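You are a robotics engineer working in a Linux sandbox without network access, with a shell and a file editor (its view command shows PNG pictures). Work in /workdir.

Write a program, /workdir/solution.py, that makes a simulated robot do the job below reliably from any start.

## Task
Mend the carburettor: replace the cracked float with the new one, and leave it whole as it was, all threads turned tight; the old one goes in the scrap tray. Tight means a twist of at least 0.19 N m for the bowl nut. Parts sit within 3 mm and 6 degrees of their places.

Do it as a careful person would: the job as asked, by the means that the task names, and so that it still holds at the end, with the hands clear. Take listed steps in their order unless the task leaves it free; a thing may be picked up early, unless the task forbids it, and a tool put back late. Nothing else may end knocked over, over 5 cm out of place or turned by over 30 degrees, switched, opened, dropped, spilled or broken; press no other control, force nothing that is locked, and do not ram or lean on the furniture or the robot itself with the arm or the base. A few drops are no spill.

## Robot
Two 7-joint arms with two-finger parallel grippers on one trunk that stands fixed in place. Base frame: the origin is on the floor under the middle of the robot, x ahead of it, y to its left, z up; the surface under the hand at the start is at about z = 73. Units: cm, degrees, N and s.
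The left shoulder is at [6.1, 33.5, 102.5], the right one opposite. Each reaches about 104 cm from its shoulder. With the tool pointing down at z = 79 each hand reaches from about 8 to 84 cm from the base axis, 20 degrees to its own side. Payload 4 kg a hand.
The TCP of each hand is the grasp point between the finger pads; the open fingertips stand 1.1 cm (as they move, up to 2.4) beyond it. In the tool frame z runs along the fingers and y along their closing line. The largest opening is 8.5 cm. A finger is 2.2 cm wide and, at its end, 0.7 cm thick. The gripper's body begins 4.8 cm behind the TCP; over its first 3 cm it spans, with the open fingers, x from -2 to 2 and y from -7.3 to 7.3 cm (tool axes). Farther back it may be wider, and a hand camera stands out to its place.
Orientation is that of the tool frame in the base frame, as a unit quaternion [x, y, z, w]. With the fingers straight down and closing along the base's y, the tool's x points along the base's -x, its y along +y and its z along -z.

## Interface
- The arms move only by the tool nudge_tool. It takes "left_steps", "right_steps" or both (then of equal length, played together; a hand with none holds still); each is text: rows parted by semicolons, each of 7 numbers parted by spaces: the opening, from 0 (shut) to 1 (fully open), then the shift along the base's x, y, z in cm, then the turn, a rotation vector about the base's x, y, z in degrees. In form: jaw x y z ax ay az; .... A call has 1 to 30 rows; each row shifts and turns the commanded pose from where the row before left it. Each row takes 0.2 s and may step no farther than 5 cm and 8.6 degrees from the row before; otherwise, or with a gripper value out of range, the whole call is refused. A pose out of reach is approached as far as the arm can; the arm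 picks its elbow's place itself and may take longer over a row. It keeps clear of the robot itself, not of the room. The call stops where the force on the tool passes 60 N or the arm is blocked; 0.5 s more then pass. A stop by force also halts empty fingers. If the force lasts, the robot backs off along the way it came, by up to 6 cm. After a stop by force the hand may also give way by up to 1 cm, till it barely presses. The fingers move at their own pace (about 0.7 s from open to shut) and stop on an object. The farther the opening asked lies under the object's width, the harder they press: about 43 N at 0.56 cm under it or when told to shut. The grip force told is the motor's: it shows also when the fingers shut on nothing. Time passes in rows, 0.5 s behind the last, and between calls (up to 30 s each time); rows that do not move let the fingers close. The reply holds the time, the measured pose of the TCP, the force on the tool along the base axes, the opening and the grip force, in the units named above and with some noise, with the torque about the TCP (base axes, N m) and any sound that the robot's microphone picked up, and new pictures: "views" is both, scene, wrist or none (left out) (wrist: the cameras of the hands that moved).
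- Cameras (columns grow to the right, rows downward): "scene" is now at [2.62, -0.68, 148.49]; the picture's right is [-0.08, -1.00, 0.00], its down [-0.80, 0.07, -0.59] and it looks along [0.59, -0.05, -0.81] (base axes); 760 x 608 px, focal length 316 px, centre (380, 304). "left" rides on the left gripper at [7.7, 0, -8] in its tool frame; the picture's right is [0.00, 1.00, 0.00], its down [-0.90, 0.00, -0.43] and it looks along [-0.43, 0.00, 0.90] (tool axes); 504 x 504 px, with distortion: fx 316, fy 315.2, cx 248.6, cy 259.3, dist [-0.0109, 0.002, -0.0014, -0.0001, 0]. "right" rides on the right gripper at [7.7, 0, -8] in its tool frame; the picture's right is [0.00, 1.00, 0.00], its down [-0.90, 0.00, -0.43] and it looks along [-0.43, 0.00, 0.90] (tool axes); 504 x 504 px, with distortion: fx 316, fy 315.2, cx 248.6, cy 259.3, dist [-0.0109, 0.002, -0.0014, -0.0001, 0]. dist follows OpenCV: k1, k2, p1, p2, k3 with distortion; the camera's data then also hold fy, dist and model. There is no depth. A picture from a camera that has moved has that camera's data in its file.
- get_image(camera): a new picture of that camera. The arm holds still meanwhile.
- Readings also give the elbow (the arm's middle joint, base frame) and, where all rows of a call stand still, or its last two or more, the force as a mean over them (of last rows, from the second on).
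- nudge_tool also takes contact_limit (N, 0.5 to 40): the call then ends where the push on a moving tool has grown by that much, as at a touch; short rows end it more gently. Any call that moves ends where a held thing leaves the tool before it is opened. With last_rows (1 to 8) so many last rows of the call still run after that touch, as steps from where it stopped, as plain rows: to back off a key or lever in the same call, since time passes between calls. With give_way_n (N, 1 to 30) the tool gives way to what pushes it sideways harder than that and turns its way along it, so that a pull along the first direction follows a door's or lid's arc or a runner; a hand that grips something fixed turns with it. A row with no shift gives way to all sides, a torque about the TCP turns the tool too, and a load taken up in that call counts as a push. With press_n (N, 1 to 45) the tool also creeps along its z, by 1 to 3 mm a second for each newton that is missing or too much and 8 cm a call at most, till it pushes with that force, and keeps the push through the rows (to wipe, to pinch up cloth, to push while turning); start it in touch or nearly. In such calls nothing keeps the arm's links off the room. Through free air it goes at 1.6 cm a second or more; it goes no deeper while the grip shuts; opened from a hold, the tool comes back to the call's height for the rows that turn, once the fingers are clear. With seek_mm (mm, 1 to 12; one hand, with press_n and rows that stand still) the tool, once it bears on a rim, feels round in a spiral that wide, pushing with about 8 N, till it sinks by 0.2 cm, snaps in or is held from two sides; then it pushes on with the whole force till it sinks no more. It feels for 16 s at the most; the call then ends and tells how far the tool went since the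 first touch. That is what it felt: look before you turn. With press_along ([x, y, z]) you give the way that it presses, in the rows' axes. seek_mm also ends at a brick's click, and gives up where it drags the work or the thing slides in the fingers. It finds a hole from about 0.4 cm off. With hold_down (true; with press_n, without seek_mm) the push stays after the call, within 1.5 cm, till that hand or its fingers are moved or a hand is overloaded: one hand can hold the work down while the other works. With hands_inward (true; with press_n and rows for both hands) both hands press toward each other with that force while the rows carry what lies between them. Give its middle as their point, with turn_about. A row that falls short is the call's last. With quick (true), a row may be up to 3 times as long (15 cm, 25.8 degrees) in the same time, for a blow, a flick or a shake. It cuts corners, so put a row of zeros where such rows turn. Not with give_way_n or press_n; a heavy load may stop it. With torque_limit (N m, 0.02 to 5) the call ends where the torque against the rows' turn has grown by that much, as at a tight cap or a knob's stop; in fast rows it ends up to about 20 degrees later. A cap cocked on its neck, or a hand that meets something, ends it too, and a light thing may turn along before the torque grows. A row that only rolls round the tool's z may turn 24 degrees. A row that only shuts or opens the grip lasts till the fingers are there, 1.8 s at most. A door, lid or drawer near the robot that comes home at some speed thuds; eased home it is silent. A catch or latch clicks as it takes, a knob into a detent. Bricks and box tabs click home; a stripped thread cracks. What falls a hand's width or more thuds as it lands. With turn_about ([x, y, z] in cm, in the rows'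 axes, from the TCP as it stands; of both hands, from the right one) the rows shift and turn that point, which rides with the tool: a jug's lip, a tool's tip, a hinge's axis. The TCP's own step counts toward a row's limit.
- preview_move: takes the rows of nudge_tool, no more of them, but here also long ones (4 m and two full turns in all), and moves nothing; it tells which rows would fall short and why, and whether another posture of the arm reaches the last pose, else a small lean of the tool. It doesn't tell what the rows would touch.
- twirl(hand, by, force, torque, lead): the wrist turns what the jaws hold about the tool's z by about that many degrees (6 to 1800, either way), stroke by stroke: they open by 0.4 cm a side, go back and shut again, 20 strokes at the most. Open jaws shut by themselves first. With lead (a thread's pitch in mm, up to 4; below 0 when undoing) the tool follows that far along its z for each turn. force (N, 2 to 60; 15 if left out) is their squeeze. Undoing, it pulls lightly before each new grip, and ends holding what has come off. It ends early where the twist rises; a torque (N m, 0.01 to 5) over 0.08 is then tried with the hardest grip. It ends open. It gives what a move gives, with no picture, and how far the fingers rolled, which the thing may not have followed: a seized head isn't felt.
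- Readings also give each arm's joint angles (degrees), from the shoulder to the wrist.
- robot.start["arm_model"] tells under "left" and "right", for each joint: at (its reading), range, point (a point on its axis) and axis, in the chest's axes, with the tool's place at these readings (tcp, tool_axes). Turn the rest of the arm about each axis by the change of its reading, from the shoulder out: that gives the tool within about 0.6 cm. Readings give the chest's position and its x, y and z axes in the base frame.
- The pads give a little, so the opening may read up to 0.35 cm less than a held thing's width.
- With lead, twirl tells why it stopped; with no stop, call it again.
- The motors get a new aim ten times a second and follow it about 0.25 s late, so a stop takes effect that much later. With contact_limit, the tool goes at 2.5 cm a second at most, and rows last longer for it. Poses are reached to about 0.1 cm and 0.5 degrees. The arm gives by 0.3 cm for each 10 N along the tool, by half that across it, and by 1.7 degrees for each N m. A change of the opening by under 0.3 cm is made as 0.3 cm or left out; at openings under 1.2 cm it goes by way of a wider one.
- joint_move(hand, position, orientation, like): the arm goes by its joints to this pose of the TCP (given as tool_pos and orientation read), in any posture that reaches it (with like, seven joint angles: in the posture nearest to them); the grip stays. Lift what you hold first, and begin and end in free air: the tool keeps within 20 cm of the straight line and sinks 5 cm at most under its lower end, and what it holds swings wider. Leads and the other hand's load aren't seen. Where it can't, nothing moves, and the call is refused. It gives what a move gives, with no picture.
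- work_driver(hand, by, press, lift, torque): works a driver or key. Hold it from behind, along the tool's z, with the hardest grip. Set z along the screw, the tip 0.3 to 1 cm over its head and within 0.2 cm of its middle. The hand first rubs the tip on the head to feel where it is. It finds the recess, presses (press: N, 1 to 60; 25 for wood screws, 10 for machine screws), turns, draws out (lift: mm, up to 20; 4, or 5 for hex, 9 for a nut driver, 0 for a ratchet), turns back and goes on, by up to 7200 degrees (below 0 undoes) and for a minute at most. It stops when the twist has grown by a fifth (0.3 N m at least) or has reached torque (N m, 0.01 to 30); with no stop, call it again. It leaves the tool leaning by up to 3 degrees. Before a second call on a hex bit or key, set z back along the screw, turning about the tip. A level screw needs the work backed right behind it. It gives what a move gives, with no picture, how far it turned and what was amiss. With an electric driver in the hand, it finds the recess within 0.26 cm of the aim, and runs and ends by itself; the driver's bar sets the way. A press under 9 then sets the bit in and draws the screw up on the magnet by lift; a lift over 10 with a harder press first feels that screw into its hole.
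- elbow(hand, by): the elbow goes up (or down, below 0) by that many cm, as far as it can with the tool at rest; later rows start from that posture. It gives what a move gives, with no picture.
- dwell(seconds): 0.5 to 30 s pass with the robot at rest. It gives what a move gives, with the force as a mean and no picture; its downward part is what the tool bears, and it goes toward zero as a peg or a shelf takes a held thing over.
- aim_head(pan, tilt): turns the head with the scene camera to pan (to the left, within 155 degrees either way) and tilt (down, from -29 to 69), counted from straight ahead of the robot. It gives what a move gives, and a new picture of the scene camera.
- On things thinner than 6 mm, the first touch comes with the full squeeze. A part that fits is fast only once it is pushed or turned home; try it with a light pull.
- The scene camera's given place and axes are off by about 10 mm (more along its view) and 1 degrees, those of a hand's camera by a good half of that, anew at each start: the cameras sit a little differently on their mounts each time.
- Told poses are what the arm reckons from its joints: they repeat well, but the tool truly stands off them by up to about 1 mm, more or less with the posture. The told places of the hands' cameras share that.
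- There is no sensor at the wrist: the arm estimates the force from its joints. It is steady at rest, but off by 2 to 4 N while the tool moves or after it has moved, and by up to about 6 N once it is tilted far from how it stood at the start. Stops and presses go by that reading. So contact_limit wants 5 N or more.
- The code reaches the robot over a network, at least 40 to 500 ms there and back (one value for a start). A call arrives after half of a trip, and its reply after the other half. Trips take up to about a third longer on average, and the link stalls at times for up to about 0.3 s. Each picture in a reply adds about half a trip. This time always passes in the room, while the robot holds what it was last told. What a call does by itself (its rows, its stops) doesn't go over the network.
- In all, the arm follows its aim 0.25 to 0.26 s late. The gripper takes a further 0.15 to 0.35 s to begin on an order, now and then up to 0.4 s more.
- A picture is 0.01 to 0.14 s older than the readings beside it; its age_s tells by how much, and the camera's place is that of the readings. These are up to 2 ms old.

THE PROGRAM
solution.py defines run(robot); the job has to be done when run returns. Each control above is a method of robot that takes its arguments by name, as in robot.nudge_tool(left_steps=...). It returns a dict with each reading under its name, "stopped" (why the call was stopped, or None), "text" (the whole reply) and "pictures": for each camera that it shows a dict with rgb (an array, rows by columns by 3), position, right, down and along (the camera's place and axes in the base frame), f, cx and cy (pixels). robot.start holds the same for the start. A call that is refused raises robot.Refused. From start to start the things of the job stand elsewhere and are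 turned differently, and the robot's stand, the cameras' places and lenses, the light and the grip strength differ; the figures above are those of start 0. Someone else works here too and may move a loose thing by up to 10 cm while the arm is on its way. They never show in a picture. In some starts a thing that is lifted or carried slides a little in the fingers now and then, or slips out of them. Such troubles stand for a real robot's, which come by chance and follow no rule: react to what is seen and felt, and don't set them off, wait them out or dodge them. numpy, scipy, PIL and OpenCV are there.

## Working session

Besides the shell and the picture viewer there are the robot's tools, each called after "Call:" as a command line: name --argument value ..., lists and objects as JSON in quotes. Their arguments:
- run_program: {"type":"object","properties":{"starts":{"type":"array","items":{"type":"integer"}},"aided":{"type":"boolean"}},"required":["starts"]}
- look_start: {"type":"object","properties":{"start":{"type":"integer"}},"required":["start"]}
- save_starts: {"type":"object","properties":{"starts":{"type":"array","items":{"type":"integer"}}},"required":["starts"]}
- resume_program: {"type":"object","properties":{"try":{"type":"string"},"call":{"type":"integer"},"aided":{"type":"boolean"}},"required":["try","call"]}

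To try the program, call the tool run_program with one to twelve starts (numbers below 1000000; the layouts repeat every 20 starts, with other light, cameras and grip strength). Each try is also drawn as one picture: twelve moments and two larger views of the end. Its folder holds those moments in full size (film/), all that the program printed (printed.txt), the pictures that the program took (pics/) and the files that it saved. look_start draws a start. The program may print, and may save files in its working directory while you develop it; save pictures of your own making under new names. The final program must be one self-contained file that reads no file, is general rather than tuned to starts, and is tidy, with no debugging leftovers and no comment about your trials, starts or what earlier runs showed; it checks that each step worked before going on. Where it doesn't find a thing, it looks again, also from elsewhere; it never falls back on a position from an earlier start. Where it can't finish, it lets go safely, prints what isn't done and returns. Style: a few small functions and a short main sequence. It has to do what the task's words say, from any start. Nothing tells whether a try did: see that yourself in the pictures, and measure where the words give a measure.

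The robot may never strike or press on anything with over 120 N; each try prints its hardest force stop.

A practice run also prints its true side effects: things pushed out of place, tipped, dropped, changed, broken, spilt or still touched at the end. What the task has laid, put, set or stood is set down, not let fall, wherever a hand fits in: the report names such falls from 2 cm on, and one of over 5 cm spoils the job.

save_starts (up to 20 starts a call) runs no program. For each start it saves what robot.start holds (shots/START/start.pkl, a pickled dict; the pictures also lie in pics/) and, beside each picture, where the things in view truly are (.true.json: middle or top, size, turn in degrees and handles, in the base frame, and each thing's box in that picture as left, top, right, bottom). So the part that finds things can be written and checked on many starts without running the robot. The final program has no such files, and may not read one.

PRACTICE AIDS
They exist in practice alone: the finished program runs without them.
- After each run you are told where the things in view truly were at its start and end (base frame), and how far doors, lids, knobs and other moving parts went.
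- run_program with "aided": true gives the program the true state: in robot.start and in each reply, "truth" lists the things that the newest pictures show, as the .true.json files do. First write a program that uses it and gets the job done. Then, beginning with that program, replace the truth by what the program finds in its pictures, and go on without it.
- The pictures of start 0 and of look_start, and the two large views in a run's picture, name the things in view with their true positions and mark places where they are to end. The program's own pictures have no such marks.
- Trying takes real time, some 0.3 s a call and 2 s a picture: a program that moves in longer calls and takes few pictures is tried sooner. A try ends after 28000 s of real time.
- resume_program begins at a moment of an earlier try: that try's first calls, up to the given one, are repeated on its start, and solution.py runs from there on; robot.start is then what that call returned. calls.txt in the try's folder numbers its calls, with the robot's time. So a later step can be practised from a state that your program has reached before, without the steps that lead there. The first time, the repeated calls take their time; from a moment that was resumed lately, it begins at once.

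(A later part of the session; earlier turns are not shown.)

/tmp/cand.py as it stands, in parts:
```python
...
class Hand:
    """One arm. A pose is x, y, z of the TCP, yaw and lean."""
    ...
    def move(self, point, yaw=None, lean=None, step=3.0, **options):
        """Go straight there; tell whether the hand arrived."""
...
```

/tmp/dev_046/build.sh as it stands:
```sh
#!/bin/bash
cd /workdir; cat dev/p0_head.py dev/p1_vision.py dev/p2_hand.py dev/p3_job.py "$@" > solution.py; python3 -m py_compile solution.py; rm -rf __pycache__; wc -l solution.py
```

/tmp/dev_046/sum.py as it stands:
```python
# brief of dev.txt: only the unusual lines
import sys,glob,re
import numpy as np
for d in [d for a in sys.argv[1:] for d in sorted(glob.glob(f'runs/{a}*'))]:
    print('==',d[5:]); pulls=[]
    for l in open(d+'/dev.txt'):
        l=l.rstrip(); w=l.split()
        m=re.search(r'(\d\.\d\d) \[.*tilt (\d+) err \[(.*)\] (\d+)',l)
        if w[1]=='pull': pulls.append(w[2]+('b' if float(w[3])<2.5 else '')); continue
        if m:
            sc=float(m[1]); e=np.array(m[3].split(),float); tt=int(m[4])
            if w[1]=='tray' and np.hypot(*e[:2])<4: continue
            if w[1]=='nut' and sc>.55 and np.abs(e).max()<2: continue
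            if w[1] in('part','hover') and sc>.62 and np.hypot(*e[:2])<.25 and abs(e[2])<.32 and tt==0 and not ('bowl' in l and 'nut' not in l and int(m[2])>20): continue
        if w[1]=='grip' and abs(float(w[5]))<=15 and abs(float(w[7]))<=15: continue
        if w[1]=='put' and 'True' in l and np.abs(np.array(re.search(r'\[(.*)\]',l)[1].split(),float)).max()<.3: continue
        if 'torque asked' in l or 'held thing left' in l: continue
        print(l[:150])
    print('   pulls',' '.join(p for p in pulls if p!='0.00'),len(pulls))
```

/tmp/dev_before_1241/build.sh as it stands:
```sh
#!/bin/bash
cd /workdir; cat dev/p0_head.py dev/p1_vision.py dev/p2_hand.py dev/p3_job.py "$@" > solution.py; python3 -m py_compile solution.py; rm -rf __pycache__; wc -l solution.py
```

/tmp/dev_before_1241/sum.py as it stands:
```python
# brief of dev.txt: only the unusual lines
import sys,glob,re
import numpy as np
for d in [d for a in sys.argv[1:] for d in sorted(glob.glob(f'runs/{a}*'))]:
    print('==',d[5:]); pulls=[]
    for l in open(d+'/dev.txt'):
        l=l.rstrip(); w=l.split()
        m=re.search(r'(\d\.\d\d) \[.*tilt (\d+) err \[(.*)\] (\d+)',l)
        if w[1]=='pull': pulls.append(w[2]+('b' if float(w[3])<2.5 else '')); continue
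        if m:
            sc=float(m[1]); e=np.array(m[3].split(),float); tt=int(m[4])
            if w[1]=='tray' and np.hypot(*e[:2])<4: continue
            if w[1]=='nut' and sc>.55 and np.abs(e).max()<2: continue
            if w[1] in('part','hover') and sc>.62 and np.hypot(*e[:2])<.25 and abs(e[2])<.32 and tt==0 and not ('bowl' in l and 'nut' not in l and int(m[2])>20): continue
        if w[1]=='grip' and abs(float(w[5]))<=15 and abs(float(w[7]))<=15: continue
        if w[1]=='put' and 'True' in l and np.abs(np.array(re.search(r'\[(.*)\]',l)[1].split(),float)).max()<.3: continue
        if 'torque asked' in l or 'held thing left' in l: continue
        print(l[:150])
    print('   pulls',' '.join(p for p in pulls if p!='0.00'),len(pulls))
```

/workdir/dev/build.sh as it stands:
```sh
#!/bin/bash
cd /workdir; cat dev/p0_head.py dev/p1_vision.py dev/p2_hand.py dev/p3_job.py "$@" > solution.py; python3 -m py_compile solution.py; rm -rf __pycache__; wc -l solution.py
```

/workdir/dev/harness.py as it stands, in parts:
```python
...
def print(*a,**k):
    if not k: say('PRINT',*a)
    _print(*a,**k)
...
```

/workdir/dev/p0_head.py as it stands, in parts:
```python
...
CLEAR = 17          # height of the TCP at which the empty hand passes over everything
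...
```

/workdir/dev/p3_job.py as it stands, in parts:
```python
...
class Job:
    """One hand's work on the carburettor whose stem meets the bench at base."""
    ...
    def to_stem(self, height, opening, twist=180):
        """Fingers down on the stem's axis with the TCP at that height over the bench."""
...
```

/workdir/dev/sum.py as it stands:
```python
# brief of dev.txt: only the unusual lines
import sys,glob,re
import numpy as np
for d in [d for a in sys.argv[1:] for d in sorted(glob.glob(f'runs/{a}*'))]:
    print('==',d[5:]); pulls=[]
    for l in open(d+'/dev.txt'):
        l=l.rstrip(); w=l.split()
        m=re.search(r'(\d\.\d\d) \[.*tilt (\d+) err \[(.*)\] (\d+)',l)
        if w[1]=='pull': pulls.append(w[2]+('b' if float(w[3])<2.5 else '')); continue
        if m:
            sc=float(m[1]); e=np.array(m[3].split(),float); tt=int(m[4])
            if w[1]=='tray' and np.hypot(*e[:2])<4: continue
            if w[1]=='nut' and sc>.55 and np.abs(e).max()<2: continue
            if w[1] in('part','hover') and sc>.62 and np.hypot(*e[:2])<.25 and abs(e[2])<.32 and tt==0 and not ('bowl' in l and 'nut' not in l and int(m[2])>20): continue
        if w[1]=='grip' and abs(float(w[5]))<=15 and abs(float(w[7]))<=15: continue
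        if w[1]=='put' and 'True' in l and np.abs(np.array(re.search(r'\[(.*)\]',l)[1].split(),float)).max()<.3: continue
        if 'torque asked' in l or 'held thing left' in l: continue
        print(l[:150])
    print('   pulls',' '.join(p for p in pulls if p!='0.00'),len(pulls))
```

Call:
run_program --starts '[54408,56610]' --aided true

```text
start 54408: the program ran to its end; ended at 1721 s after 684 calls; force stops 0; side effects: none; picture: runs/070_start54408/film.png
truly, at the start (base frame, cm): new float middle [54.3, -6.7, 74.0], turned 131.0 degrees; float bowl middle [54.2, 5.0, 80.7], turned -90.0 degrees; bowl nut middle [54.2, 5.0, 83.6], turned -90.0 degrees; scrap tray top [66.2, 17.0, 73.4], turned -90.0 degrees; flange nut middle [52.9, 31.0, 74.8], turned -90.0 degrees; stem seal middle [52.9, 35.5, 74.8], turned -90.0 degrees; outer valve spring middle [58.6, 35.0, 75.9], turned -90.0 degrees; spring seat middle [52.9, 40.3, 75.2], turned -90.0 degrees; inner valve spring middle [58.6, 40.3, 75.9], turned -90.0 degrees; variator boss middle [51.7, -16.0, 74.9], turned -90.0 degrees; rocker carrier middle [64.5, 33.2, 75.1], turned -90.0 degrees; spring retainer middle [64.7, 40.7, 74.8], turned -90.0 degrees; plate slide middle [57.2, -15.8, 73.8], turned -90.0 degrees; lapped cylinder head middle [59.0, 51.6, 80.6], turned -90.0 degrees; scrap tray middle [66.2, 17.0, 74.2], turned -90.0 degrees; plate slide middle [61.7, -15.8, 73.8], turned -90.0 degrees
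truly, at the end (base frame, cm): float bowl middle [54.2, 4.9, 80.7], turned -86.0 degrees; bowl nut middle [22.4, -54.5, 74.4], turned 62.0 degrees; cracked float middle [66.1, 16.7, 74.4], turned -142.0 degrees; scrap tray top [66.2, 17.0, 73.4], turned -90.0 degrees; roller weight middle [51.7, -49.0, 74.7], turned -90.0 degrees; lapped cylinder head middle [59.0, 51.6, 80.6], turned -90.0 degrees; roller weight middle [51.7, -44.5, 74.7], turned -90.0 degrees; roller weight middle [56.7, -49.0, 74.7], turned -90.0 degrees; spring seat middle [52.9, 62.7, 75.2], turned -90.0 degrees; spring seat middle [52.9, 40.3, 75.2], turned -90.0 degrees; roller weight middle [51.7, -40.0, 74.7], turned -90.0 degrees; roller weight middle [56.7, -44.5, 74.7], turned -90.0 degrees; roller holder middle [54.2, -44.5, 73.5], turned -90.0 degrees; inner valve spring middle [58.6, 62.7, 75.9], turned -90.0 degrees; inner valve spring middle [58.6, 40.3, 75.9], turned -90.0 degrees; parts board middle [58.9, 51.5, 74.2], turned -90.0 degrees
bowl nut: the fingers did not close on it
float bowl: it slipped out of the fingers
Stopped, as the bowl nut was not found. Not done: tighten the nut, see that the cracked float is still in the tray.

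start 56610: the program ran to its end; ended at 1439 s after 542 calls; force stops 0; side effects: none; picture: runs/070_start56610/film.png
truly, at the start (base frame, cm): new float middle [78.0, 2.7, 74.0], turned 159.0 degrees; float bowl middle [64.2, 5.0, 80.7], turned -90.0 degrees; bowl nut middle [64.2, 5.0, 83.6], turned -90.0 degrees; scrap tray top [76.2, 17.0, 73.4], turned -90.0 degrees; variator boss middle [61.7, -16.0, 74.9], turned -90.0 degrees; plate slide middle [67.2, -15.8, 73.8], turned -90.0 degrees; flange nut middle [62.9, 31.0, 74.8], turned -90.0 degrees; stem seal middle [62.9, 35.5, 74.8], turned -90.0 degrees; plate slide middle [71.7, -15.8, 73.8], turned -90.0 degrees; roller weight middle [61.7, -40.0, 74.7], turned -90.0 degrees; spring seat middle [62.9, 40.3, 75.2], turned -90.0 degrees
truly, at the end (base frame, cm): float bowl middle [64.3, 5.0, 80.7], turned -57.0 degrees; bowl nut middle [64.2, 5.0, 83.6], turned -132.0 degrees; cracked float middle [76.1, 16.9, 74.4], turned -108.0 degrees; scrap tray top [76.2, 17.0, 73.4], turned -90.0 degrees; roller weight middle [61.7, -49.0, 74.7], turned -90.0 degrees; roller weight middle [61.7, -44.5, 74.7], turned -90.0 degrees; spring seat middle [62.9, 62.7, 75.2], turned -90.0 degrees; roller weight middle [61.7, -40.0, 74.7], turned -90.0 degrees; spring seat middle [62.9, 40.3, 75.2], turned -90.0 degrees; lapped cylinder head middle [69.0, 51.6, 80.6], turned -90.0 degrees; roller weight middle [66.7, -49.0, 74.7], turned -90.0 degrees; roller holder middle [64.2, -44.5, 73.5], turned -90.0 degrees; roller weight middle [66.7, -44.5, 74.7], turned -90.0 degrees; stem seal middle [62.9, 35.5, 74.8], turned -90.0 degrees; inner valve spring middle [68.6, 62.7, 75.9],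 turned -90.0 degrees; roller weight middle [66.7, -40.0, 74.7], turned -90.0 degrees
The carburettor is mended.
```

```bash
cd /workdir && python3 dev/sum.py 070; grep -v "^$" runs/070_start54408/calls.log | sed -n 36,52p | cut -c1-330
```

```text
== 070_start54408
  74 nut top 84.26
 114 part 20 new float 0.95 [54.03 -6.65 74.08] tilt 1 err [-0.27  0.05  0.08] 0
 339 part 32 bowl nut 0.32 [54.7   0.84 82.37] tilt 6 err [32.3  55.34  7.97] 90
 357 part 36 bowl nut 0.33 [56.33 -5.74 74.83] tilt 51 err [33.93 48.76  0.43] 90
 374 part 40 bowl nut 0.27 [51.77 -6.39 72.55] tilt 97 err [29.37 48.11 -1.85] 90
 391 part 44 bowl nut 0.29 [55.37 -4.62 72.26] tilt 103 err [32.97 49.88 -2.14] 90
 409 part 48 bowl nut 0.29 [56.33 -6.25 72.45] tilt 98 err [33.93 48.25 -1.95] 90
 426 part 52 bowl nut 0.38 [51.72 28.83 75.21] tilt 58 err [29.32 83.33  0.81] 90
 442 part 56 bowl nut 0.23 [51.91 28.9  75.72] tilt 79 err [29.51 83.4   1.32] 90
 461 part 60 bowl nut 0.32 [52.79 -4.18 74.98] tilt 131 err [30.39 50.32  0.58] 90
 478 part 64 bowl nut 0.30 [56.37 -6.76 71.61] tilt 120 err [33.97 47.74 -2.79] 90
 495 part 68 bowl nut 0.30 [56.27 -7.75 76.33] tilt 85 err [33.87 46.75  1.93] 90
 512 part 72 bowl nut 0.29 [56.43 -6.39 71.98] tilt 101 err [34.03 48.11 -2.42] 90
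 530 part 76 bowl nut 0.34 [66.39 28.91 75.13] tilt 55 err [43.99 83.41  0.73] 90
 545 part 80 bowl nut 0.26 [53.45 28.91 75.83] tilt 68 err [31.05 83.41  1.43] 90
 565 part 84 bowl nut 0.43 [51.76 -6.49 76.21] tilt 82 err [29.36 48.01  1.81] 90
 581 part 88 bowl nut 0.25 [51.77 -6.22 76.42] tilt 83 err [29.37 48.28  2.02] 90
 599 part 92 bowl nut 0.37 [50.52 28.9  75.04] tilt 67 err [28.12 83.4   0.64] 90
 616 part 96 bowl nut 0.22 [51.78 28.91 76.06] tilt 104 err [29.38 83.41  1.66] 90
 616 grip twist 240 lean -10 up -92 [-0.17 -0.    1.67]
 639 hover 101 bowl nut 0.50 [53.43 -6.75 76.21] tilt 82 err [31.03 47.75  1.81] 90
 646 PRINT bowl nut: the fingers did not close on it
 664 part 105 bowl nut 0.27 [53.22 -4.52 72.21] tilt 77 err [30.82 49.98 -2.19] 90
 682 part 109 bowl nut 0.28 [54.28 -4.41 72.98] tilt 114 err [31.88 50.09 -1.42] 90
 698 part 113 bowl nut 0.22 [54.35 -4.39 76.26] tilt 94 err [31.95 50.11  1.86] 90
 715 part 117 bowl nut 0.33 [53.97 -3.65 75.58] tilt 52 err [31.57 50.85  1.18] 90
 731 part 121 bowl nut 0.23 [54.57 -4.32 76.28] tilt 105 err [32.17 50.18  1.88] 90
 749 part 125 bowl nut 0.44 [51.82 -7.52 74.69] tilt 51 err [29.42 46.98  0.29] 90
 766 part 129 bowl nut 0.28 [51.63 -7.22 76.64] tilt 84 err [29.23 47.28  2.24] 90
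 782 part 133 bowl nut 0.25 [56.27 -7.61 76.49] tilt 50 err [33.87 46.89  2.09] 90
 799 part 137 bowl nut 0.38 [52.42 -4.73 75.91] tilt 113 err [30.02 49.77  1.51] 90
 815 part 141 bowl nut 0.29 [52.2  -5.31 72.2 ] tilt 96 err [29.8  49.19 -2.2 ] 90
 830 part 145 bowl nut 0.33 [56.36 -6.14 74.73] tilt 51 err [33.96 48.36  0.33] 90
 847 part 149 bowl nut 0.29 [56.39 -6.56 72.15] tilt 100 err [33.99 47.94 -2.25] 90
 863 part 153 bowl nut 0.38 [52.16 28.51 76.2 ] tilt 91 err [29.76 83.01  1.8 ] 90
 879 part 157 bowl nut 0.22 [52.04 28.91 75.85] tilt 102 err [29.64 83.41  1.45] 90
 895 part 161 bowl nut 0.37 [50.48 28.46 75.97] tilt 113 err [28.08 82.96  1.57] 90
 912 part 165 bowl nut 0.23 [52.39 28.91 75.88] tilt 69 err [29.99 83.41  1.48] 90
 929 part 169 bowl nut 0.34 [66.39 28.91 74.94] tilt 70 err [43.99 83.41  0.54] 90
 946 part 173 bowl nut 0.25 [53.69 28.91 76.  ] tilt 79 err [31.29 83.41  1.6 ] 90
 963 part 177 float bowl 0.74 [53.91  5.   80.67] tilt 1 err [-0.29  0.   -0.03] 0
 995 PRINT float bowl: it slipped out of the fingers
1013 part 186 float bowl 0.80 [54.    4.9  81.96] tilt 15 err [-0.3  -0.   -0.04] 15
1036 hover 191 float bowl 0.76 [53.98  4.88 81.96] tilt 15 err [-0.32 -0.02 -0.04] 15
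1072 part 195 float bowl 0.81 [40.94  5.66 75.18] tilt 1 err [-0.26 -0.04 -0.02] 0
1088 part 199 jet baffle 0.71 [53.94  5.03 81.91] tilt 1 err [-0.26  0.03  0.01] 0
1110 hover 204 jet baffle 0.71 [53.94  5.06 81.86] tilt 0 err [-0.26  0.06 -0.04] 0
1145 part 208 jet baffle 0.88 [43.19 -2.72 73.65] tilt 10 err [-0.31  0.08  0.15] 0
1161 part 212 cracked float 0.77 [53.85  5.07 80.2 ] tilt 3 err [-0.25 -0.03  0.1 ] 0
1184 hover 218 cracked float 0.77 [53.83  5.09 80.11] tilt 0 err [-0.27 -0.01  0.01] 0
1222 part 222 cracked float 0.67 [65.83 16.47 74.51] tilt 18 err [-0.27 -0.23  0.11] 0
1250 part 230 new float 0.95 [54.01 -6.62 74.12] tilt 3 err [-0.29  0.08  0.12] 0
1260 hover 232 new float 0.95 [54.02 -6.61 74.01] tilt 0 err [-0.28  0.09  0.01] 0
1315 part 240 jet baffle 0.88 [43.21 -2.74 73.58] tilt 7 err [-0.29  0.06  0.08] 0
1328 hover 242 jet baffle 0.91 [43.22 -2.76 73.46] tilt 0 err [-0.28  0.04 -0.04] 0
1413 part 250 float bowl 0.81 [40.95  5.67 75.21] tilt 1 err [-0.25 -0.03  0.01] 0
1425 hover 252 float bowl 0.80 [40.89  5.67 75.16] tilt 0 err [-0.31 -0.03 -0.04] 0
1467 part 256 float bowl 0.73 [53.94  4.96 80.7 ] tilt 1 err [-0.26  0.06 -0.  ] 0
1485 part 260 bowl nut 0.12 [ 50.32 -16.12  72.96] tilt 138 err [27.92 38.38 -1.44] 90
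1501 part 264 bowl nut 0.06 [ 67.7  -21.41  74.87] tilt 80 err [45.3  33.09  0.47] 90
1519 part 268 bowl nut 0.18 [51.01  7.63 76.29] tilt 87 err [28.61 62.13  1.89] 90
1537 part 272 bowl nut 0.02 [ 46.74 -24.1   75.19] tilt 66 err [24.34 30.4   0.79] 90
1556 part 276 bowl nut 0.10 [ 57.05 -15.47  72.96] tilt 71 err [34.65 39.03 -1.44] 90
1573 part 280 bowl nut 0.16 [50.93  7.13 75.59] tilt 74 err [28.53 61.63  1.19] 90
1590 part 284 bowl nut 0.29 [65.38 18.73 73.15] tilt 69 err [42.98 73.23 -1.25] 90
1608 part 288 bowl nut 0.40 [53.16 28.25 75.98] tilt 85 err [30.76 82.75  1.58] 90
1624 part 292 bowl nut 0.38 [52.41 28.26 76.53] tilt 77 err [30.01 82.76  2.13] 90
1642 part 296 bowl nut 0.26 [52.06 28.9  75.87] tilt 74 err [29.66 83.4   1.47] 90
1659 part 300 bowl nut 0.34 [49.57 29.44 75.16] tilt 57 err [27.17 83.94  0.76] 90
1676 part 304 bowl nut 0.19 [51.2  28.91 71.89] tilt 127 err [28.8  83.41 -2.51] 90
1692 part 308 bowl nut 0.33 [66.38 28.91 74.91] tilt 66 err [43.98 83.41  0.51] 90
1707 part 312 bowl nut 0.22 [53.13 28.91 75.65] tilt 84 err [30.73 83.41  1.25] 90
1707 PRINT Stopped, as the bowl nut was not found. Not done: tighten the nut, see that the cracked float is still in the tray.
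   pulls 0.01 0.28 0.27 0.00b 12
== 070_start56610
  75 nut top 84.29
 647 grip twist 220 lean -30 up -30 [-0.5  -0.    1.55]
 906 put float bowl False miss [0.14 0.   6.72] lean -0
 915 put float bowl False miss [ 0.07 -0.05  2.31] lean 0
 936 part 124 float bowl 0.74 [51.51 -0.36 75.7 ] tilt 91 err [ 0.11 -0.16  0.  ] 90
 936 grip twist 180 lean 20 up -71 [0.34 0.   1.32]
 960 hover 129 float bowl 0.74 [51.52 -0.41 75.7 ] tilt 91 err [ 0.12 -0.21  0.  ] 90
 981 put float bowl True miss [0.02 0.02 0.8 ] lean -55
1398 nut top 84.29
1431 PRINT The carburettor is mended.
   pulls 0.09 0.23 0.00b 13
59 150 nudge 6 j4.00 [ -1.84  -1.99   0.    -0.03   0.06 -43.89] {} -> [53.86  5.06 89.93] yaw 9 z [-0.  0.] w 4.04 F [0.5, 0.6, -2.0] T [-0.03, 0.12, -0.01] q [0.9, 57.4, -67.1, 74.1, 51.8, 80.4, 106.5] 
60 151 nudge 3 j4.00 [ 0.08 -0.03 -4.47 -0.1  -0.12  0.53] {} -> [53.93  5.05 85.4 ] yaw 9 z [-0.  0.] w 4.04 F [-1.0, -0.2, -0.8] T [0.06, -0.18, -0.06] q [0.9, 60.8, -65.5, 77.0, 54.8, 76.1, 103.7] 
61 153 nudge 2 j0.00 [0. 0. 0. 0. 0. 0.] {} -> [53.95  5.01 85.5 ] yaw 10 z [-0. -0.] w 2.72 F [-0.5, -1.7, -1.1] T [-0.15, -0.16, -0.03] q [0.8, 60.7, -65.6, 77.0, 54.7, 76.1, 103.7] 
62 157 nudge 14 j0.00 [  0.   0.   0.   0.   0. 250.] {} -> [54.13  4.93 85.55] yaw -101 z [0. 0.] w 2.72 F [3.6, 0.4, -2.2] T [-0.2, -0.09, -0.52] q [60.3, 55.4, 61.5, 79.8, -48.8, 73.3, -74.9] 
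63 158 nudge 3 j0.00 [0.   0.   0.35 0.   0.   0.  ] {} -> [54.14  4.93 85.55] yaw -101 z [0. 0.] w 2.72 F [5.8, -1.3, -8.5] T [-0.25, -0.36, -0.27] q [60.3, 55.4, 61.5, 79.7, -48.8, 73.3, -75.4] 
64 159 nudge 1 j0.00 [ 0.    0.   -0.35  0.    0.    0.  ] {} -> [54.14  4.93 85.56] yaw -100 z [0. 0.] w 2.72 F [4.2, -1.0, -2.0] T [-0.21, 0.09, -0.28] q [60.2, 55.4, 61.5, 79.7, -48.8, 73.3, -75.5] 
65 162 nudge 2 j4.00 [0. 0. 0. 0. 0. 0.] {} -> [54.14  4.93 85.56] yaw -100 z [0. 0.] w 4.0 F [-0.2, 1.1, -1.6] T [-0.17, -0.12, -0.03] q [60.1, 55.3, 61.3, 79.6, -48.7, 73.3, -75.5] 
66 166 nudge 14 j4.00 [   0.    0.    0.    0.    0. -250.] {} -> [53.95  5.1  85.49] yaw 9 z [ 0. -0.] w 4.0 F [-1.2, 0.8, -0.5] T [-0.17, -0.28, 0.01] q [0.1, 61.9, -68.0, 77.4, 56.9, 77.1, 102.6] 
67 167 nudge 1 j4.00 [-0.01 -0.07 -0.03  0.23  0.02 -0.04] {} -> [53.96  4.94 85.47] yaw 10 z [ 0. -0.] w 4.0 F [-1.1, 0.8, -0.3] T [-0.26, -0.21, -0.02] q [0.3, 61.9, -67.8, 77.3, 56.8, 77.0, 102.5] 
68 169 nudge 2 j0.00 [0. 0. 0. 0. 0. 0.] {} -> [53.98  5.01 85.39] yaw 10 z [-0.  0.] w 2.72 F [-1.0, 2.3, -0.6] T [-0.01, -0.18, 0.1] q [0.7, 61.9, -67.5, 76.9, 56.7, 77.5, 102.4] 
69 173 nudge 14 j0.00 [  0.   0.   0.   0.   0. 250.] {} -> [54.25  5.61 85.23] yaw -100 z [0.01 0.01] w 2.68 F [1.8, 7.6, -4.1] T [0.11, -0.21, -0.02] q [61.8, 57.8, 66.7, 80.9, -52.9, 75.1, -73.0] 
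70 174 nudge 3 j0.00 [0.   0.   0.35 0.   0.   0.  ] {} -> [54.25  5.61 85.23] yaw -100 z [0.01 0.01] w 2.68 F [2.0, 6.8, -8.8] T [0.15, -0.22, -0.01] q [61.8, 57.8, 66.7, 80.8, -52.8, 75.2, -73.1] 
71 175 nudge 1 j0.00 [ 0.    0.   -0.35  0.    0.    0.  ] {} -> [54.25  5.6  85.23] yaw -100 z [0.01 0.01] w 2.68 F [0.1, 7.3, -3.4] T [0.17, -0.18, -0.01] q [61.8, 57.8, 66.6, 80.7, -52.7, 75.2, -73.2] 
72 178 nudge 2 j4.00 [0. 0. 0. 0. 0. 0.] {} -> [54.25  5.6  85.23] yaw -99 z [0.01 0.01] w 4.04 F [-0.1, -0.5, -0.7] T [-0.01, -0.17, -0.07] q [61.7, 57.7, 66.4, 80.8, -52.6, 75.0, -73.3] 
73 182 nudge 14 j4.00 [   0.    0.    0.    0.    0. -250.] {} -> [53.94  5.06 85.43] yaw 9 z [-0. -0.] w 4.04 F [-1.1, 0.0, -1.6] T [-0.01, -0.27, -0.05] q [1.4, 59.5, -63.0, 77.3, 52.8, 74.4, 104.7] 
74 183 nudge 1 j4.00 [ 0.   -0.03  0.03  0.01 -0.11 -0.16] {} -> [53.91  4.93 85.4 ] yaw 9 z [-0. -0.] w 4.04 F [-0.5, 0.2, -1.6] T [-0.04, -0.13, -0.06] q [1.7, 59.5, -62.9, 77.1, 52.7, 74.5, 105.0] 
75 185 nudge 2 j0.00 [0. 0. 0. 0. 0. 0.] {} -> [53.93  5.03 85.43] yaw 9 z [-0.  0.] w 2.76 F [-1.5, 2.6, -0.7] T [0.05, -0.11, -0.03] q [1.6, 59.5, -62.9, 77.0, 52.6, 74.6, 105.0] 
```

```bash
cd /workdir && grep -v "^$" runs/070_start54408/calls.log | awk '$1>=76 && $1<=150' | sed -e 's/{} -> //' -e 's/ T \[[^]]*\]//' | cut -c1-230; grep pull runs/070_start54408/dev.txt; grep measure runs/070_start54408/dev.txt
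```

```text
76 189 nudge 14 j0.00 [  0.   0.   0.   0.   0. 250.] [54.21  5.34 85.41] yaw -100 z [0.01 0.01] w 2.72 F [0.5, 8.3, -5.2] q [60.1, 55.2, 61.3, 80.4, -48.6, 72.6, -75.3] 
77 190 nudge 3 j0.00 [0.   0.   0.35 0.   0.   0.  ] [54.21  5.34 85.41] yaw -100 z [0.01 0.01] w 2.72 F [3.5, 7.0, -10.6] q [60.2, 55.2, 61.4, 80.4, -48.5, 72.5, -75.4] 
78 191 nudge 1 j0.00 [ 0.    0.   -0.35  0.    0.    0.  ] [54.21  5.34 85.41] yaw -100 z [0.01 0.01] w 2.72 F [1.8, 7.5, -4.5] q [60.2, 55.2, 61.3, 80.3, -48.5, 72.6, -75.5] 
79 194 nudge 2 j4.00 [0. 0. 0. 0. 0. 0.] [54.22  5.33 85.42] yaw -100 z [0.   0.01] w 4.04 F [-0.8, 1.1, -0.9] q [60.0, 55.2, 61.2, 80.1, -48.3, 72.6, -76.0] 
80 198 nudge 14 j4.00 [   0.    0.    0.    0.    0. -250.] [53.97  4.98 85.49] yaw 9 z [ 0. -0.] w 4.04 F [-1.0, 0.6, -1.4] q [0.2, 62.0, -68.2, 77.4, 57.2, 77.3, 102.4] 
81 199 nudge 1 j4.00 [-0.03  0.05 -0.03  0.1   0.12  0.07] [53.91  5.03 85.41] yaw 9 z [ 0. -0.] w 4.04 F [-0.6, 0.5, -1.3] q [0.2, 62.0, -68.1, 77.5, 57.1, 77.2, 102.3] 
82 202 nudge 2 j0.00 [0. 0. 0. 0. 0. 0.] [53.91  5.02 85.35] yaw 9 z [-0.01  0.  ] w 2.72 F [-0.5, 1.6, -1.1] q [0.5, 62.2, -67.9, 76.9, 56.9, 77.8, 102.6] 
83 206 nudge 14 j0.00 [  0.   0.   0.   0.   0. 250.] [54.21  5.4  85.32] yaw -100 z [0.01 0.01] w 2.72 F [1.4, 6.9, -2.6] q [61.6, 57.5, 66.1, 80.5, -52.5, 75.2, -72.9] 
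84 207 nudge 3 j0.00 [0.   0.   0.35 0.   0.   0.  ] [54.21  5.4  85.32] yaw -100 z [0.01 0.01] w 2.72 F [3.9, 5.7, -7.8] q [61.6, 57.5, 66.1, 80.5, -52.4, 75.2, -73.0] 
85 208 nudge 1 j0.00 [ 0.    0.   -0.35  0.    0.    0.  ] [54.21  5.4  85.32] yaw -100 z [0.01 0.01] w 2.72 F [2.6, 6.4, -2.6] q [61.6, 57.5, 66.1, 80.4, -52.4, 75.2, -73.0] 
86 211 nudge 2 j4.00 [0. 0. 0. 0. 0. 0.] [54.19  5.38 85.19] yaw -101 z [0.01 0.01] w 4.0 F [-0.2, 0.4, -1.0] q [61.5, 57.5, 65.7, 80.5, -52.3, 74.9, -72.7] 
87 216 nudge 14 j4.00 [   0.    0.    0.    0.    0. -250.] [53.91  5.04 85.44] yaw 9 z [-0. -0.] w 4.0 F [-0.9, 0.3, -1.5] q [1.4, 59.6, -63.4, 77.3, 53.1, 74.6, 104.6] 
88 217 nudge 1 j4.00 [ 0.03 -0.01  0.02  0.01 -0.11  0.07] [53.9   5.04 85.44] yaw 9 z [0. 0.] w 4.0 F [-0.9, 0.6, -1.4] q [1.4, 59.5, -63.3, 77.4, 53.0, 74.5, 104.5] 
89 218 nudge 2 j0.00 [0. 0. 0. 0. 0. 0.] [53.9   5.03 85.45] yaw 9 z [0. 0.] w 2.68 F [-0.7, 0.1, -1.0] q [1.4, 59.5, -63.3, 77.4, 53.0, 74.5, 104.5] 
90 223 nudge 14 j0.00 [  0.   0.   0.   0.   0. 250.] [54.2   5.4  85.39] yaw -100 z [0.01 0.  ] w 2.68 F [2.0, 4.6, -4.4] q [59.4, 54.3, 59.4, 80.6, -47.4, 71.4, -75.9] 
91 224 nudge 3 j0.00 [0.   0.   0.35 0.   0.   0.  ] [54.2   5.39 85.39] yaw -100 z [0.01 0.  ] w 2.68 F [5.0, 3.6, -9.8] q [59.6, 54.3, 59.6, 80.6, -47.2, 71.3, -76.3] 
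92 225 nudge 1 j0.00 [ 0.    0.   -0.35  0.    0.    0.  ] [54.2   5.39 85.39] yaw -100 z [0.01 0.01] w 2.68 F [1.6, 4.2, -4.1] q [59.6, 54.3, 59.5, 80.6, -47.2, 71.3, -76.3] 
93 227 nudge 2 j4.00 [0. 0. 0. 0. 0. 0.] [54.2   5.39 85.39] yaw -100 z [0.01 0.  ] w 4.04 F [-0.3, -0.2, -0.3] q [59.5, 54.2, 59.3, 80.6, -47.1, 71.2, -76.6] 
94 232 nudge 14 j4.00 [   0.    0.    0.    0.    0. -250.] [53.93  5.05 85.42] yaw 9 z [-0.  0.] w 4.04 F [-1.7, 0.8, -1.3] q [1.5, 59.5, -63.0, 77.1, 52.7, 74.6, 104.7] 
95 233 nudge 1 j4.00 [ 0.01 -0.02  0.04 -0.1  -0.12 -0.16] [53.88  5.01 85.51] yaw 9 z [-0.  0.] w 4.04 F [-1.7, 1.2, -0.9] q [1.6, 59.4, -63.0, 77.1, 52.6, 74.7, 105.1] 
96 235 nudge 2 j0.00 [0. 0. 0. 0. 0. 0.] [53.91  5.03 85.5 ] yaw 9 z [-0.  0.] w 2.76 F [-2.3, 2.2, -1.2] q [1.6, 59.4, -62.9, 77.0, 52.6, 74.7, 105.1] 
97 239 nudge 14 j0.00 [  0.   0.   0.   0.   0. 250.] [54.21  5.33 85.43] yaw -100 z [0. 0.] w 2.76 F [-0.6, 5.9, -4.0] q [59.3, 54.3, 59.3, 80.2, -47.0, 71.6, -76.3] 
98 240 nudge 3 j0.00 [0.   0.   0.35 0.   0.   0.  ] [54.2   5.33 85.44] yaw -100 z [0.   0.01] w 2.76 F [0.6, 4.7, -10.3] q [59.4, 54.3, 59.3, 80.2, -46.9, 71.6, -76.4] 
99 241 nudge 1 j0.00 [ 0.    0.   -0.35  0.    0.    0.  ] [54.2   5.33 85.43] yaw -100 z [0.   0.01] w 2.76 F [-1.3, 5.2, -4.9] q [59.4, 54.3, 59.3, 80.2, -46.9, 71.6, -76.4] 
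100 244 nudge 2 j4.00 [0. 0. 0. 0. 0. 0.] [54.21  5.32 85.44] yaw -100 z [0.01 0.01] w 4.0 F [-1.1, 0.6, -1.7] q [59.3, 54.2, 59.1, 80.2, -46.8, 71.5, -76.8] 
101 248 nudge 14 j4.00 [   0.    0.    0.    0.    0. -250.] [54.05  5.02 85.42] yaw 9 z [0. 0.] w 4.0 F [-0.1, 0.6, -1.6] q [1.4, 59.4, -63.1, 77.4, 53.1, 74.2, 104.6] 
102 249 nudge 1 j4.00 [-0.11  0.01  0.04 -0.02  0.23 -0.04] [53.85  5.   85.53] yaw 9 z [-0.01 -0.  ] w 4.0 F [-0.5, 1.0, -0.6] q [1.4, 59.5, -63.2, 77.2, 52.6, 74.6, 105.2] 
103 251 nudge 2 j0.00 [0. 0. 0. 0. 0. 0.] [53.86  5.01 85.54] yaw 9 z [-0.01 -0.  ] w 2.72 F [-0.8, 1.9, -0.1] q [1.4, 59.5, -63.2, 77.1, 52.6, 74.7, 105.2] 
104 255 nudge 14 j0.00 [  0.   0.   0.   0.   0. 250.] [54.2   5.37 85.48] yaw -100 z [0.01 0.01] w 2.68 F [4.0, 7.0, -3.9] q [59.5, 54.1, 59.3, 80.5, -46.9, 71.4, -76.3] 
105 257 nudge 3 j0.00 [0.   0.   0.35 0.   0.   0.  ] [54.2   5.37 85.48] yaw -100 z [0.01 0.01] w 2.68 F [6.1, 5.8, -10.7] q [59.5, 54.2, 59.3, 80.4, -46.8, 71.4, -76.4] 
106 258 nudge 1 j0.00 [ 0.    0.   -0.35  0.    0.    0.  ] [54.21  5.37 85.48] yaw -100 z [0.01 0.01] w 2.68 F [3.8, 6.8, -3.6] q [59.4, 54.2, 59.3, 80.4, -46.8, 71.4, -76.4] 
107 260 nudge 2 j4.00 [0. 0. 0. 0. 0. 0.] [54.21  5.37 85.49] yaw -100 z [0.01 0.01] w 4.08 F [-0.6, 1.6, -1.7] q [59.4, 54.1, 59.1, 80.3, -46.7, 71.4, -76.7] 
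108 264 nudge 14 j4.00 [   0.    0.    0.    0.    0. -250.] [53.85  5.02 85.47] yaw 9 z [-0. -0.] w 4.08 F [-0.4, 0.3, -1.2] q [1.4, 59.6, -63.4, 77.3, 53.0, 74.6, 104.7] 
109 266 nudge 1 j4.00 [ 0.09  0.01 -0.01  0.02 -0.23  0.18] [53.94  5.02 85.57] yaw 9 z [-0. -0.] w 4.08 F [-0.4, 0.4, -2.0] q [1.4, 59.5, -63.3, 77.1, 52.8, 74.8, 104.8] 
110 267 nudge 2 j0.00 [0. 0. 0. 0. 0. 0.] [53.93  5.03 85.56] yaw 9 z [-0.  0.] w 2.72 F [-0.5, 0.8, -1.8] q [1.4, 59.5, -63.3, 77.1, 52.8, 74.8, 104.8] 
111 271 nudge 14 j0.00 [  0.   0.   0.   0.   0. 250.] [54.18  5.3  85.52] yaw -100 z [ 0.01 -0.  ] w 2.68 F [0.7, 5.0, -3.2] q [59.3, 54.1, 59.2, 80.5, -47.2, 71.4, -76.3] 
112 273 nudge 3 j0.00 [0.   0.   0.35 0.   0.   0.  ] [54.18  5.29 85.52] yaw -100 z [0.01 0.  ] w 2.68 F [0.5, 5.4, -8.0] q [59.4, 54.1, 59.2, 80.4, -47.1, 71.4, -76.5] 
113 274 nudge 1 j0.00 [ 0.    0.   -0.35  0.    0.    0.  ] [54.18  5.29 85.52] yaw -100 z [0.01 0.  ] w 2.68 F [-0.5, 4.5, -2.8] q [59.4, 54.1, 59.2, 80.5, -47.1, 71.3, -76.4] 
114 276 nudge 2 j4.00 [0. 0. 0. 0. 0. 0.] [54.18  5.29 85.53] yaw -100 z [0.01 0.  ] w 4.04 F [-0.5, 1.7, -0.9] q [59.3, 54.0, 59.0, 80.5, -46.9, 71.2, -76.4] 
115 280 nudge 14 j4.00 [   0.    0.    0.    0.    0. -250.] [53.96  5.01 85.48] yaw 10 z [ 0. -0.] w 4.04 F [-1.5, -0.2, -1.2] q [1.4, 59.4, -63.2, 77.5, 53.1, 74.3, 104.3] 
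116 281 nudge 1 j4.00 [-0.02  0.02 -0.02  0.1   0.12 -0.27] [53.93  4.96 85.51] yaw 9 z [0.   0.01] w 4.04 F [-0.6, -0.3, -1.4] q [1.9, 59.5, -63.0, 77.0, 53.0, 74.9, 104.7] 
117 283 nudge 2 j0.00 [0. 0. 0. 0. 0. 0.] [53.87  5.   85.49] yaw 9 z [0.   0.01] w 2.72 F [-0.9, 0.2, -1.1] q [1.8, 59.4, -63.0, 77.1, 53.0, 74.8, 104.7] 
118 287 nudge 14 j0.00 [  0.   0.   0.   0.   0. 250.] [54.21  5.39 85.45] yaw -100 z [0.01 0.  ] w 2.72 F [1.2, 5.0, -6.1] q [59.4, 54.2, 59.3, 80.4, -47.0, 71.4, -76.1] 
119 288 nudge 3 j0.00 [0.   0.   0.35 0.   0.   0.  ] [54.21  5.39 85.45] yaw -100 z [0.01 0.01] w 2.72 F [3.4, 3.8, -11.3] q [59.5, 54.2, 59.3, 80.4, -46.9, 71.4, -76.2] 
120 290 nudge 1 j0.00 [ 0.    0.   -0.35  0.    0.    0.  ] [54.21  5.38 85.45] yaw -100 z [0.01 0.01] w 2.72 F [1.2, 4.6, -5.2] q [59.5, 54.2, 59.3, 80.4, -46.9, 71.4, -76.2] 
121 292 nudge 2 j4.00 [0. 0. 0. 0. 0. 0.] [54.21  5.38 85.46] yaw -100 z [0.01 0.01] w 4.0 F [-0.9, 0.0, -0.9] q [59.4, 54.2, 59.1, 80.4, -46.8, 71.3, -76.5] 
122 297 nudge 14 j4.00 [   0.    0.    0.    0.    0. -250.] [53.82  4.91 85.44] yaw 9 z [-0.01  0.  ] w 4.0 F [-0.8, 0.1, -1.5] q [1.6, 59.7, -63.3, 77.0, 52.9, 74.8, 104.7] 
123 299 nudge 1 j4.00 [ 0.12  0.12  0.02 -0.09 -0.35 -0.04] [54.01  5.05 85.43] yaw 9 z [0. 0.] w 4.0 F [-1.0, -0.4, -1.4] q [1.4, 59.5, -63.2, 77.4, 53.2, 74.5, 104.5] 
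124 300 nudge 2 j0.00 [0. 0. 0. 0. 0. 0.] [54.01  5.02 85.56] yaw 9 z [0. 0.] w 2.72 F [-0.6, -1.3, -1.0] q [1.4, 59.4, -63.2, 77.3, 53.1, 74.5, 104.6] 
125 305 nudge 14 j0.00 [  0.   0.   0.   0.   0. 250.] [54.15  5.26 85.56] yaw -101 z [ 0. -0.] w 2.68 F [3.2, 1.9, -1.6] q [59.1, 54.0, 59.0, 80.4, -47.2, 71.7, -75.6] 
126 306 nudge 3 j0.00 [0.   0.   0.35 0.   0.   0.  ] [54.13  5.27 85.84] yaw -101 z [ 0. -0.] w 2.68 F [2.5, 1.8, -3.0] q [59.1, 53.8, 59.1, 80.2, -47.0, 72.0, -75.7] 
127 307 nudge 1 j0.00 [ 0.    0.   -0.35  0.    0.    0.  ] [54.16  5.24 85.54] yaw -101 z [ 0.   -0.01] w 2.68 F [3.1, 1.2, -1.1] q [59.1, 54.0, 58.9, 80.4, -47.2, 71.6, -75.6] 
128 309 nudge 2 j4.00 [0. 0. 0. 0. 0. 0.] [54.04  5.12 85.47] yaw -101 z [ 0. -0.] w 4.04 F [-0.2, 0.0, -1.2] q [59.2, 54.0, 58.7, 80.4, -47.0, 71.5, -75.5] 
129 313 nudge 14 j4.00 [   0.    0.    0.    0.    0. -250.] [54.01  5.2  85.48] yaw 9 z [ 0.01 -0.  ] w 4.04 F [-2.2, -0.7, -0.9] q [1.1, 59.3, -63.3, 77.8, 53.3, 74.2, 104.8] 
130 315 nudge 1 j4.00 [-0.07 -0.17 -0.02  0.09  0.35  0.3 ] [53.9   4.96 85.61] yaw 9 z [-0.    0.01] w 4.08 F [-1.2, 0.0, 0.0] q [1.8, 59.4, -63.0, 76.9, 52.7, 74.9, 104.9] 
131 317 nudge 2 j0.00 [0. 0. 0. 0. 0. 0.] [53.91  4.97 85.61] yaw 9 z [-0.    0.01] w 2.72 F [-1.2, 0.5, -0.1] q [1.8, 59.4, -63.0, 76.9, 52.7, 74.9, 104.9] 
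132 321 nudge 14 j0.00 [  0.   0.   0.   0.   0. 250.] [54.17  5.22 85.72] yaw -100 z [0.01 0.  ] w 2.68 F [0.6, 6.3, -0.2] q [59.7, 54.0, 59.5, 80.4, -46.9, 71.5, -76.7] 
133 322 nudge 3 j0.00 [0.   0.   0.35 0.   0.   0.  ] [53.97  4.89 85.99] yaw -101 z [ 0.01 -0.  ] w 2.68 F [0.2, -0.5, 1.4] q [59.7, 53.6, 59.1, 80.1, -46.6, 71.9, -76.5] 
134 323 nudge 1 j0.00 [ 0.    0.   -0.35  0.    0.    0.  ] [53.96  4.91 85.99] yaw -101 z [ 0.01 -0.  ] w 2.68 F [-1.7, 0.4, 7.2] q [59.6, 53.7, 59.1, 80.0, -46.5, 72.0, -76.5] 
135 325 nudge 2 j4.00 [0. 0. 0. 0. 0. 0.] [53.94  4.93 85.99] yaw -101 z [0. 0.] w 4.04 F [-0.3, 0.0, -0.2] q [59.6, 53.6, 59.0, 80.0, -46.4, 72.0, -76.6] 
136 327 nudge 2 j8.50 [0. 0. 0. 0. 0. 0.] [53.94  4.92 85.99] yaw -101 z [0. 0.] w 8.52 F [-0.3, 0.0, -0.2] q [59.6, 53.6, 59.0, 80.0, -46.4, 72.0, -76.6] 
137 329 nudge 2 j8.50 [0.   0.   3.97 0.04 0.23 0.  ] [53.96  4.96 89.43] yaw -101 z [0. 0.] w 8.52 F [-1.2, 0.3, -1.4] q [59.6, 51.1, 60.0, 77.5, -44.0, 75.7, -78.3] 
138 330 nudge 1 j8.50 [ 0.36  2.04  0.53 -0.06  0.25 -0.2 ] [54.31  6.94 90.04] yaw -101 z [-0. -0.] w 8.52 F [-1.6, 0.6, -0.6] q [57.7, 50.0, 59.9, 78.2, -43.3, 76.1, -76.2] 
140 334 nudge 17 j8.50 [   1.15   -3.21   -0.08    0.02   -0.42 -120.04] [55.52  3.74 89.98] yaw 139 z [0. 0.] w 8.52 F [-0.6, 1.6, -0.7] q [47.0, 45.2, 32.8, 71.4, -24.1, 69.9, 26.9] 
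142 339 nudge 16 j8.50 [  -3.47    0.63   -0.02   -0.05    0.09 -119.9 ] [51.99  4.36 90.05] yaw 19 z [-0. -0.] w 8.52 F [0.0, 0.8, -0.3] q [32.8, 38.6, 2.1, 78.6, -1.8, 63.0, 130.6] 
144 348 nudge 6 j8.50 [15.15 -0.19 -0.09  0.16 -0.2   6.52] [67.09  4.23 90.01] yaw 26 z [0. 0.] w 8.52 F [0.4, -0.4, -1.0] q [26.5, 59.4, 4.6, 35.9, -3.7, 84.8, 130.4] 
146 352 nudge 16 j8.50 [  0.85   0.89  -0.05  -0.31  -0.09 119.86] [67.85  5.25 89.89] yaw 146 z [ 0. -0.] w 8.52 F [0.9, 0.5, -1.1] q [30.2, 60.4, 23.0, 35.6, -20.0, 86.3, 17.2] 
148 357 nudge 16 j8.50 [  0.98   1.89   0.07   0.01   0.07 119.71] [68.9   7.11 89.95] yaw -94 z [-0. -0.] w 8.52 F [-1.3, -0.4, -0.5] q [31.9, 62.8, 40.0, 33.9, -35.0, 90.2, -96.5] 
150 365 nudge 6 j8.50 [-11.95 -10.95   0.01   0.07  -0.26 -13.54] [56.91 -3.76 90.05] yaw -108 z [0.01 0.  ] w 8.52 F [-0.5, 0.6, -1.5] q [51.8, 53.7, 40.5, 56.4, -32.1, 79.1, -90.4] 
 159    pull 0.00 2.72 [54.14  4.93 85.56]
 175    pull 0.00 2.68 [54.25  5.6  85.23]
 191    pull 0.00 2.72 [54.21  5.34 85.41]
 208    pull 0.00 2.72 [54.21  5.4  85.32]
 225    pull 0.00 2.68 [54.2   5.39 85.39]
 241    pull 0.01 2.76 [54.2   5.33 85.43]
 258    pull 0.00 2.68 [54.21  5.37 85.48]
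 274    pull 0.00 2.68 [54.18  5.29 85.52]
 290    pull 0.00 2.72 [54.21  5.38 85.45]
 307    pull 0.28 2.68 [54.16  5.24 85.54]
 323    pull 0.27 2.68 [53.96  4.91 85.99]
1394    pull 0.00 2.28 [54.01  5.12 83.88]
```

```bash
cd /workdir && cat > dev/x.py <<'E'


def main(robot):
    hand=Hand(robot,'left'); hand.opening=hand.width
    print(robot.start['text'][:1500])
    job=Job(hand,np.array([64.2,5.0,73.0]))
    hand.move([*hand.tcp[:2],hand.tcp[2]+4]); print(hand.stopped)
    print(robot.preview_move(left_steps='0 0 0 1 0 0 15')['text'])
    try: job.to_stem(CLEAR,0)
    except Trouble as e: print(e)
    print(robot.rep['text'][:1500])
    print({k:[ (j['range']) for j in v['joints']] if isinstance(v,dict) and 'joints' in v else v for k,v in robot.start.get('arm_model',{}).items()})
E
dev/build.sh dev/harness.py dev/x.py; python3 - <<'E'
import pickle,glob
s=pickle.load(open(glob.glob('/workdir/shots/*/start.pkl')[0],'rb'))
print(s['arm_model']['left'])
E
grep -v "^$" runs/070_start56610/calls.log | awk 'NR%12==0' | sed -e 's/.*-> //' -e 's/ z \[.* q / q /' | cut -c1-130
```

```text
913 solution.py
{'at': [2.93, 18.39, -32.74, 83.63, 9.95, 80.88, 144.07], 'range': [[-175.0, 175.0], [-126.0, 126.0], [-175.0, 175.0], [2.0, 145.0], [-175.0, 175.0], [-117.0, 117.0], [-175.0, 175.0]], 'point': [[6.0, 33.0, -12.84], [6.03, 33.54, 0.0], [12.69, 33.83, 19.96], [18.96, 32.98, 40.04], [35.28, 20.39, 36.85], [43.74, 14.24, 35.17], [43.73, 14.23, 18.42]], 'axis': [[0.0, 0.0, -1.0], [0.0511, 0.9987, 0.0], [0.315, -0.0161, 0.9489], [0.5555, 0.8138, -0.1706], [0.7998, -0.5791, -0.1584], [0.5865, 0.81, 0.0001], [0.0001, 0.0, -1.0]], 'slides': [False, False, False, False, False, False, False], 'tcp': [43.73, 14.23, 4.22], 'tool_axes': [[-1.0, -0.0005, -0.0001], [-0.0005, 1.0, 0.0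], [0.0001, 0.0, -1.0]]}
[64.88  2.66 90.32] yaw 93 q [19.0, 58.7, -27.5, 41.6, 23.6, 83.1, 49.6] 
[64.59  6.8  90.03] yaw -96 q [25.9, 52.7, 5.3, 50.1, -4.5, 77.3, -105.8] 
[64.26  4.88 85.36] yaw 14 q [17.3, 57.9, -22.8, 51.7, 20.1, 73.5, 130.2] 
[64.19  4.89 85.6 ] yaw -96 q [43.9, 61.8, 51.8, 53.6, -44.7, 81.1, -88.3] 
[64.21  4.95 85.57] yaw -96 q [46.0, 64.0, 59.6, 53.9, -51.2, 83.8, -85.4] 
[64.22  5.04 85.5 ] yaw 14 q [8.5, 65.3, -53.8, 50.2, 47.5, 82.1, 118.9] 
[64.18  4.85 85.44] yaw 14 q [8.0, 65.4, -55.4, 51.5, 49.3, 81.5, 117.6] 
[64.23  4.96 85.59] yaw -96 q [43.7, 61.6, 51.0, 53.5, -43.9, 80.7, -88.3] 
[65.9   3.72 89.95] yaw 143 q [35.2, 58.6, 30.3, 41.4, -25.5, 84.3, 20.9] 
[64.38  4.89 87.37] yaw 154 q [40.4, 58.1, 40.3, 51.8, -33.5, 79.2, 16.5] 
[66.07  3.8  90.  ] yaw 144 q [38.2, 60.9, 43.1, 40.1, -36.3, 87.9, 24.3] 
[64.26  4.89 88.4 ] yaw 154 q [44.0, 60.9, 54.2, 50.6, -45.0, 85.2, 21.0] 
[65.75  3.61 89.92] yaw 144 q [42.2, 62.8, 56.2, 42.4, -47.2, 89.8, 28.1] 
[64.25  4.88 87.84] yaw 154 q [46.7, 64.6, 66.0, 51.8, -55.7, 88.8, 25.5] 
[65.96  3.76 90.01] yaw 144 q [44.0, 67.4, 73.1, 41.4, -62.9, 96.4, 31.6] 
[64.23  4.93 87.49] yaw 154 q [47.9, 65.9, 69.7, 52.9, -58.9, 89.3, 26.3] 
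[72.62 19.47 90.  ] yaw -83 q [27.9, 69.7, 77.5, 36.2, -67.9, 98.8, -88.9] 
[75.59  1.77 79.52] yaw -163 q [56.5, 78.6, 74.7, 55.8, -59.6, 56.2, -24.3] 
[48.78 13.67 89.96] yaw 155 q [69.7, 27.8, 62.2, 127.6, -79.8, 28.7, 77.8] 
[64.25  4.81 87.45] yaw 154 q [46.7, 64.3, 64.4, 52.2, -54.4, 87.5, 24.9] 
[52.89 12.71 89.97] yaw 28 q [40.8, 36.7, 29.2, 86.7, -19.5, 61.6, 145.2] 
[64.28  4.95 88.99] yaw 154 q [43.8, 60.4, 54.3, 50.5, -45.0, 85.6, 21.2] 
[64.26  4.92 86.67] yaw 154 q [43.2, 60.6, 49.8, 52.6, -42.4, 81.5, 20.9] 
[52.37  1.2  89.98] yaw -107 q [66.9, 58.1, 74.4, 75.4, -55.1, 84.9, -70.9] 
[51.7  -0.96 88.31] yaw 143 q [62.3, 50.8, 52.9, 74.9, -40.3, 73.2, 28.3] 
[48.75  6.71 90.07] yaw -104 q [70.3, 53.4, 76.5, 89.0, -52.1, 79.9, -65.2] 
[53.17 13.19 80.61] yaw -173 q [59.9, 50.4, 18.6, 131.1, -47.4, -43.6, -11.5] 
[53.86 13.18 89.98] yaw 157 q [54.5, 46.0, 59.1, 85.8, -40.6, 71.4, 32.9] 
[64.32  4.92 89.03] yaw 154 q [43.7, 60.1, 53.2, 50.4, -43.7, 85.2, 20.5] 
[46.09 12.85 89.97] yaw 153 q [60.1, 34.9, 51.9, 100.3, -31.3, 60.3, 30.2] 
[64.32  4.82 90.  ] yaw 154 q [41.0, 57.6, 44.9, 49.4, -37.0, 83.8, 17.8] 
[64.34  4.96 85.56] yaw 154 q [26.9, 55.6, 3.2, 52.3, -2.5, 72.0, 2.1] 
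[64.28  4.93 85.82] yaw 139 q [24.5, 55.8, -2.9, 51.8, 2.6, 72.6, 14.1] 
[64.3   4.91 86.69] yaw 154 q [25.0, 55.1, -1.7, 51.4, 1.5, 73.4, 0.1] stopped in row 8 (left hand): the force on the tool changed
[ 44.98 -51.98 105.99] yaw -66 q [-54.2, 22.2, -41.7, 82.2, 14.7, 81.2, 126.7] 
```

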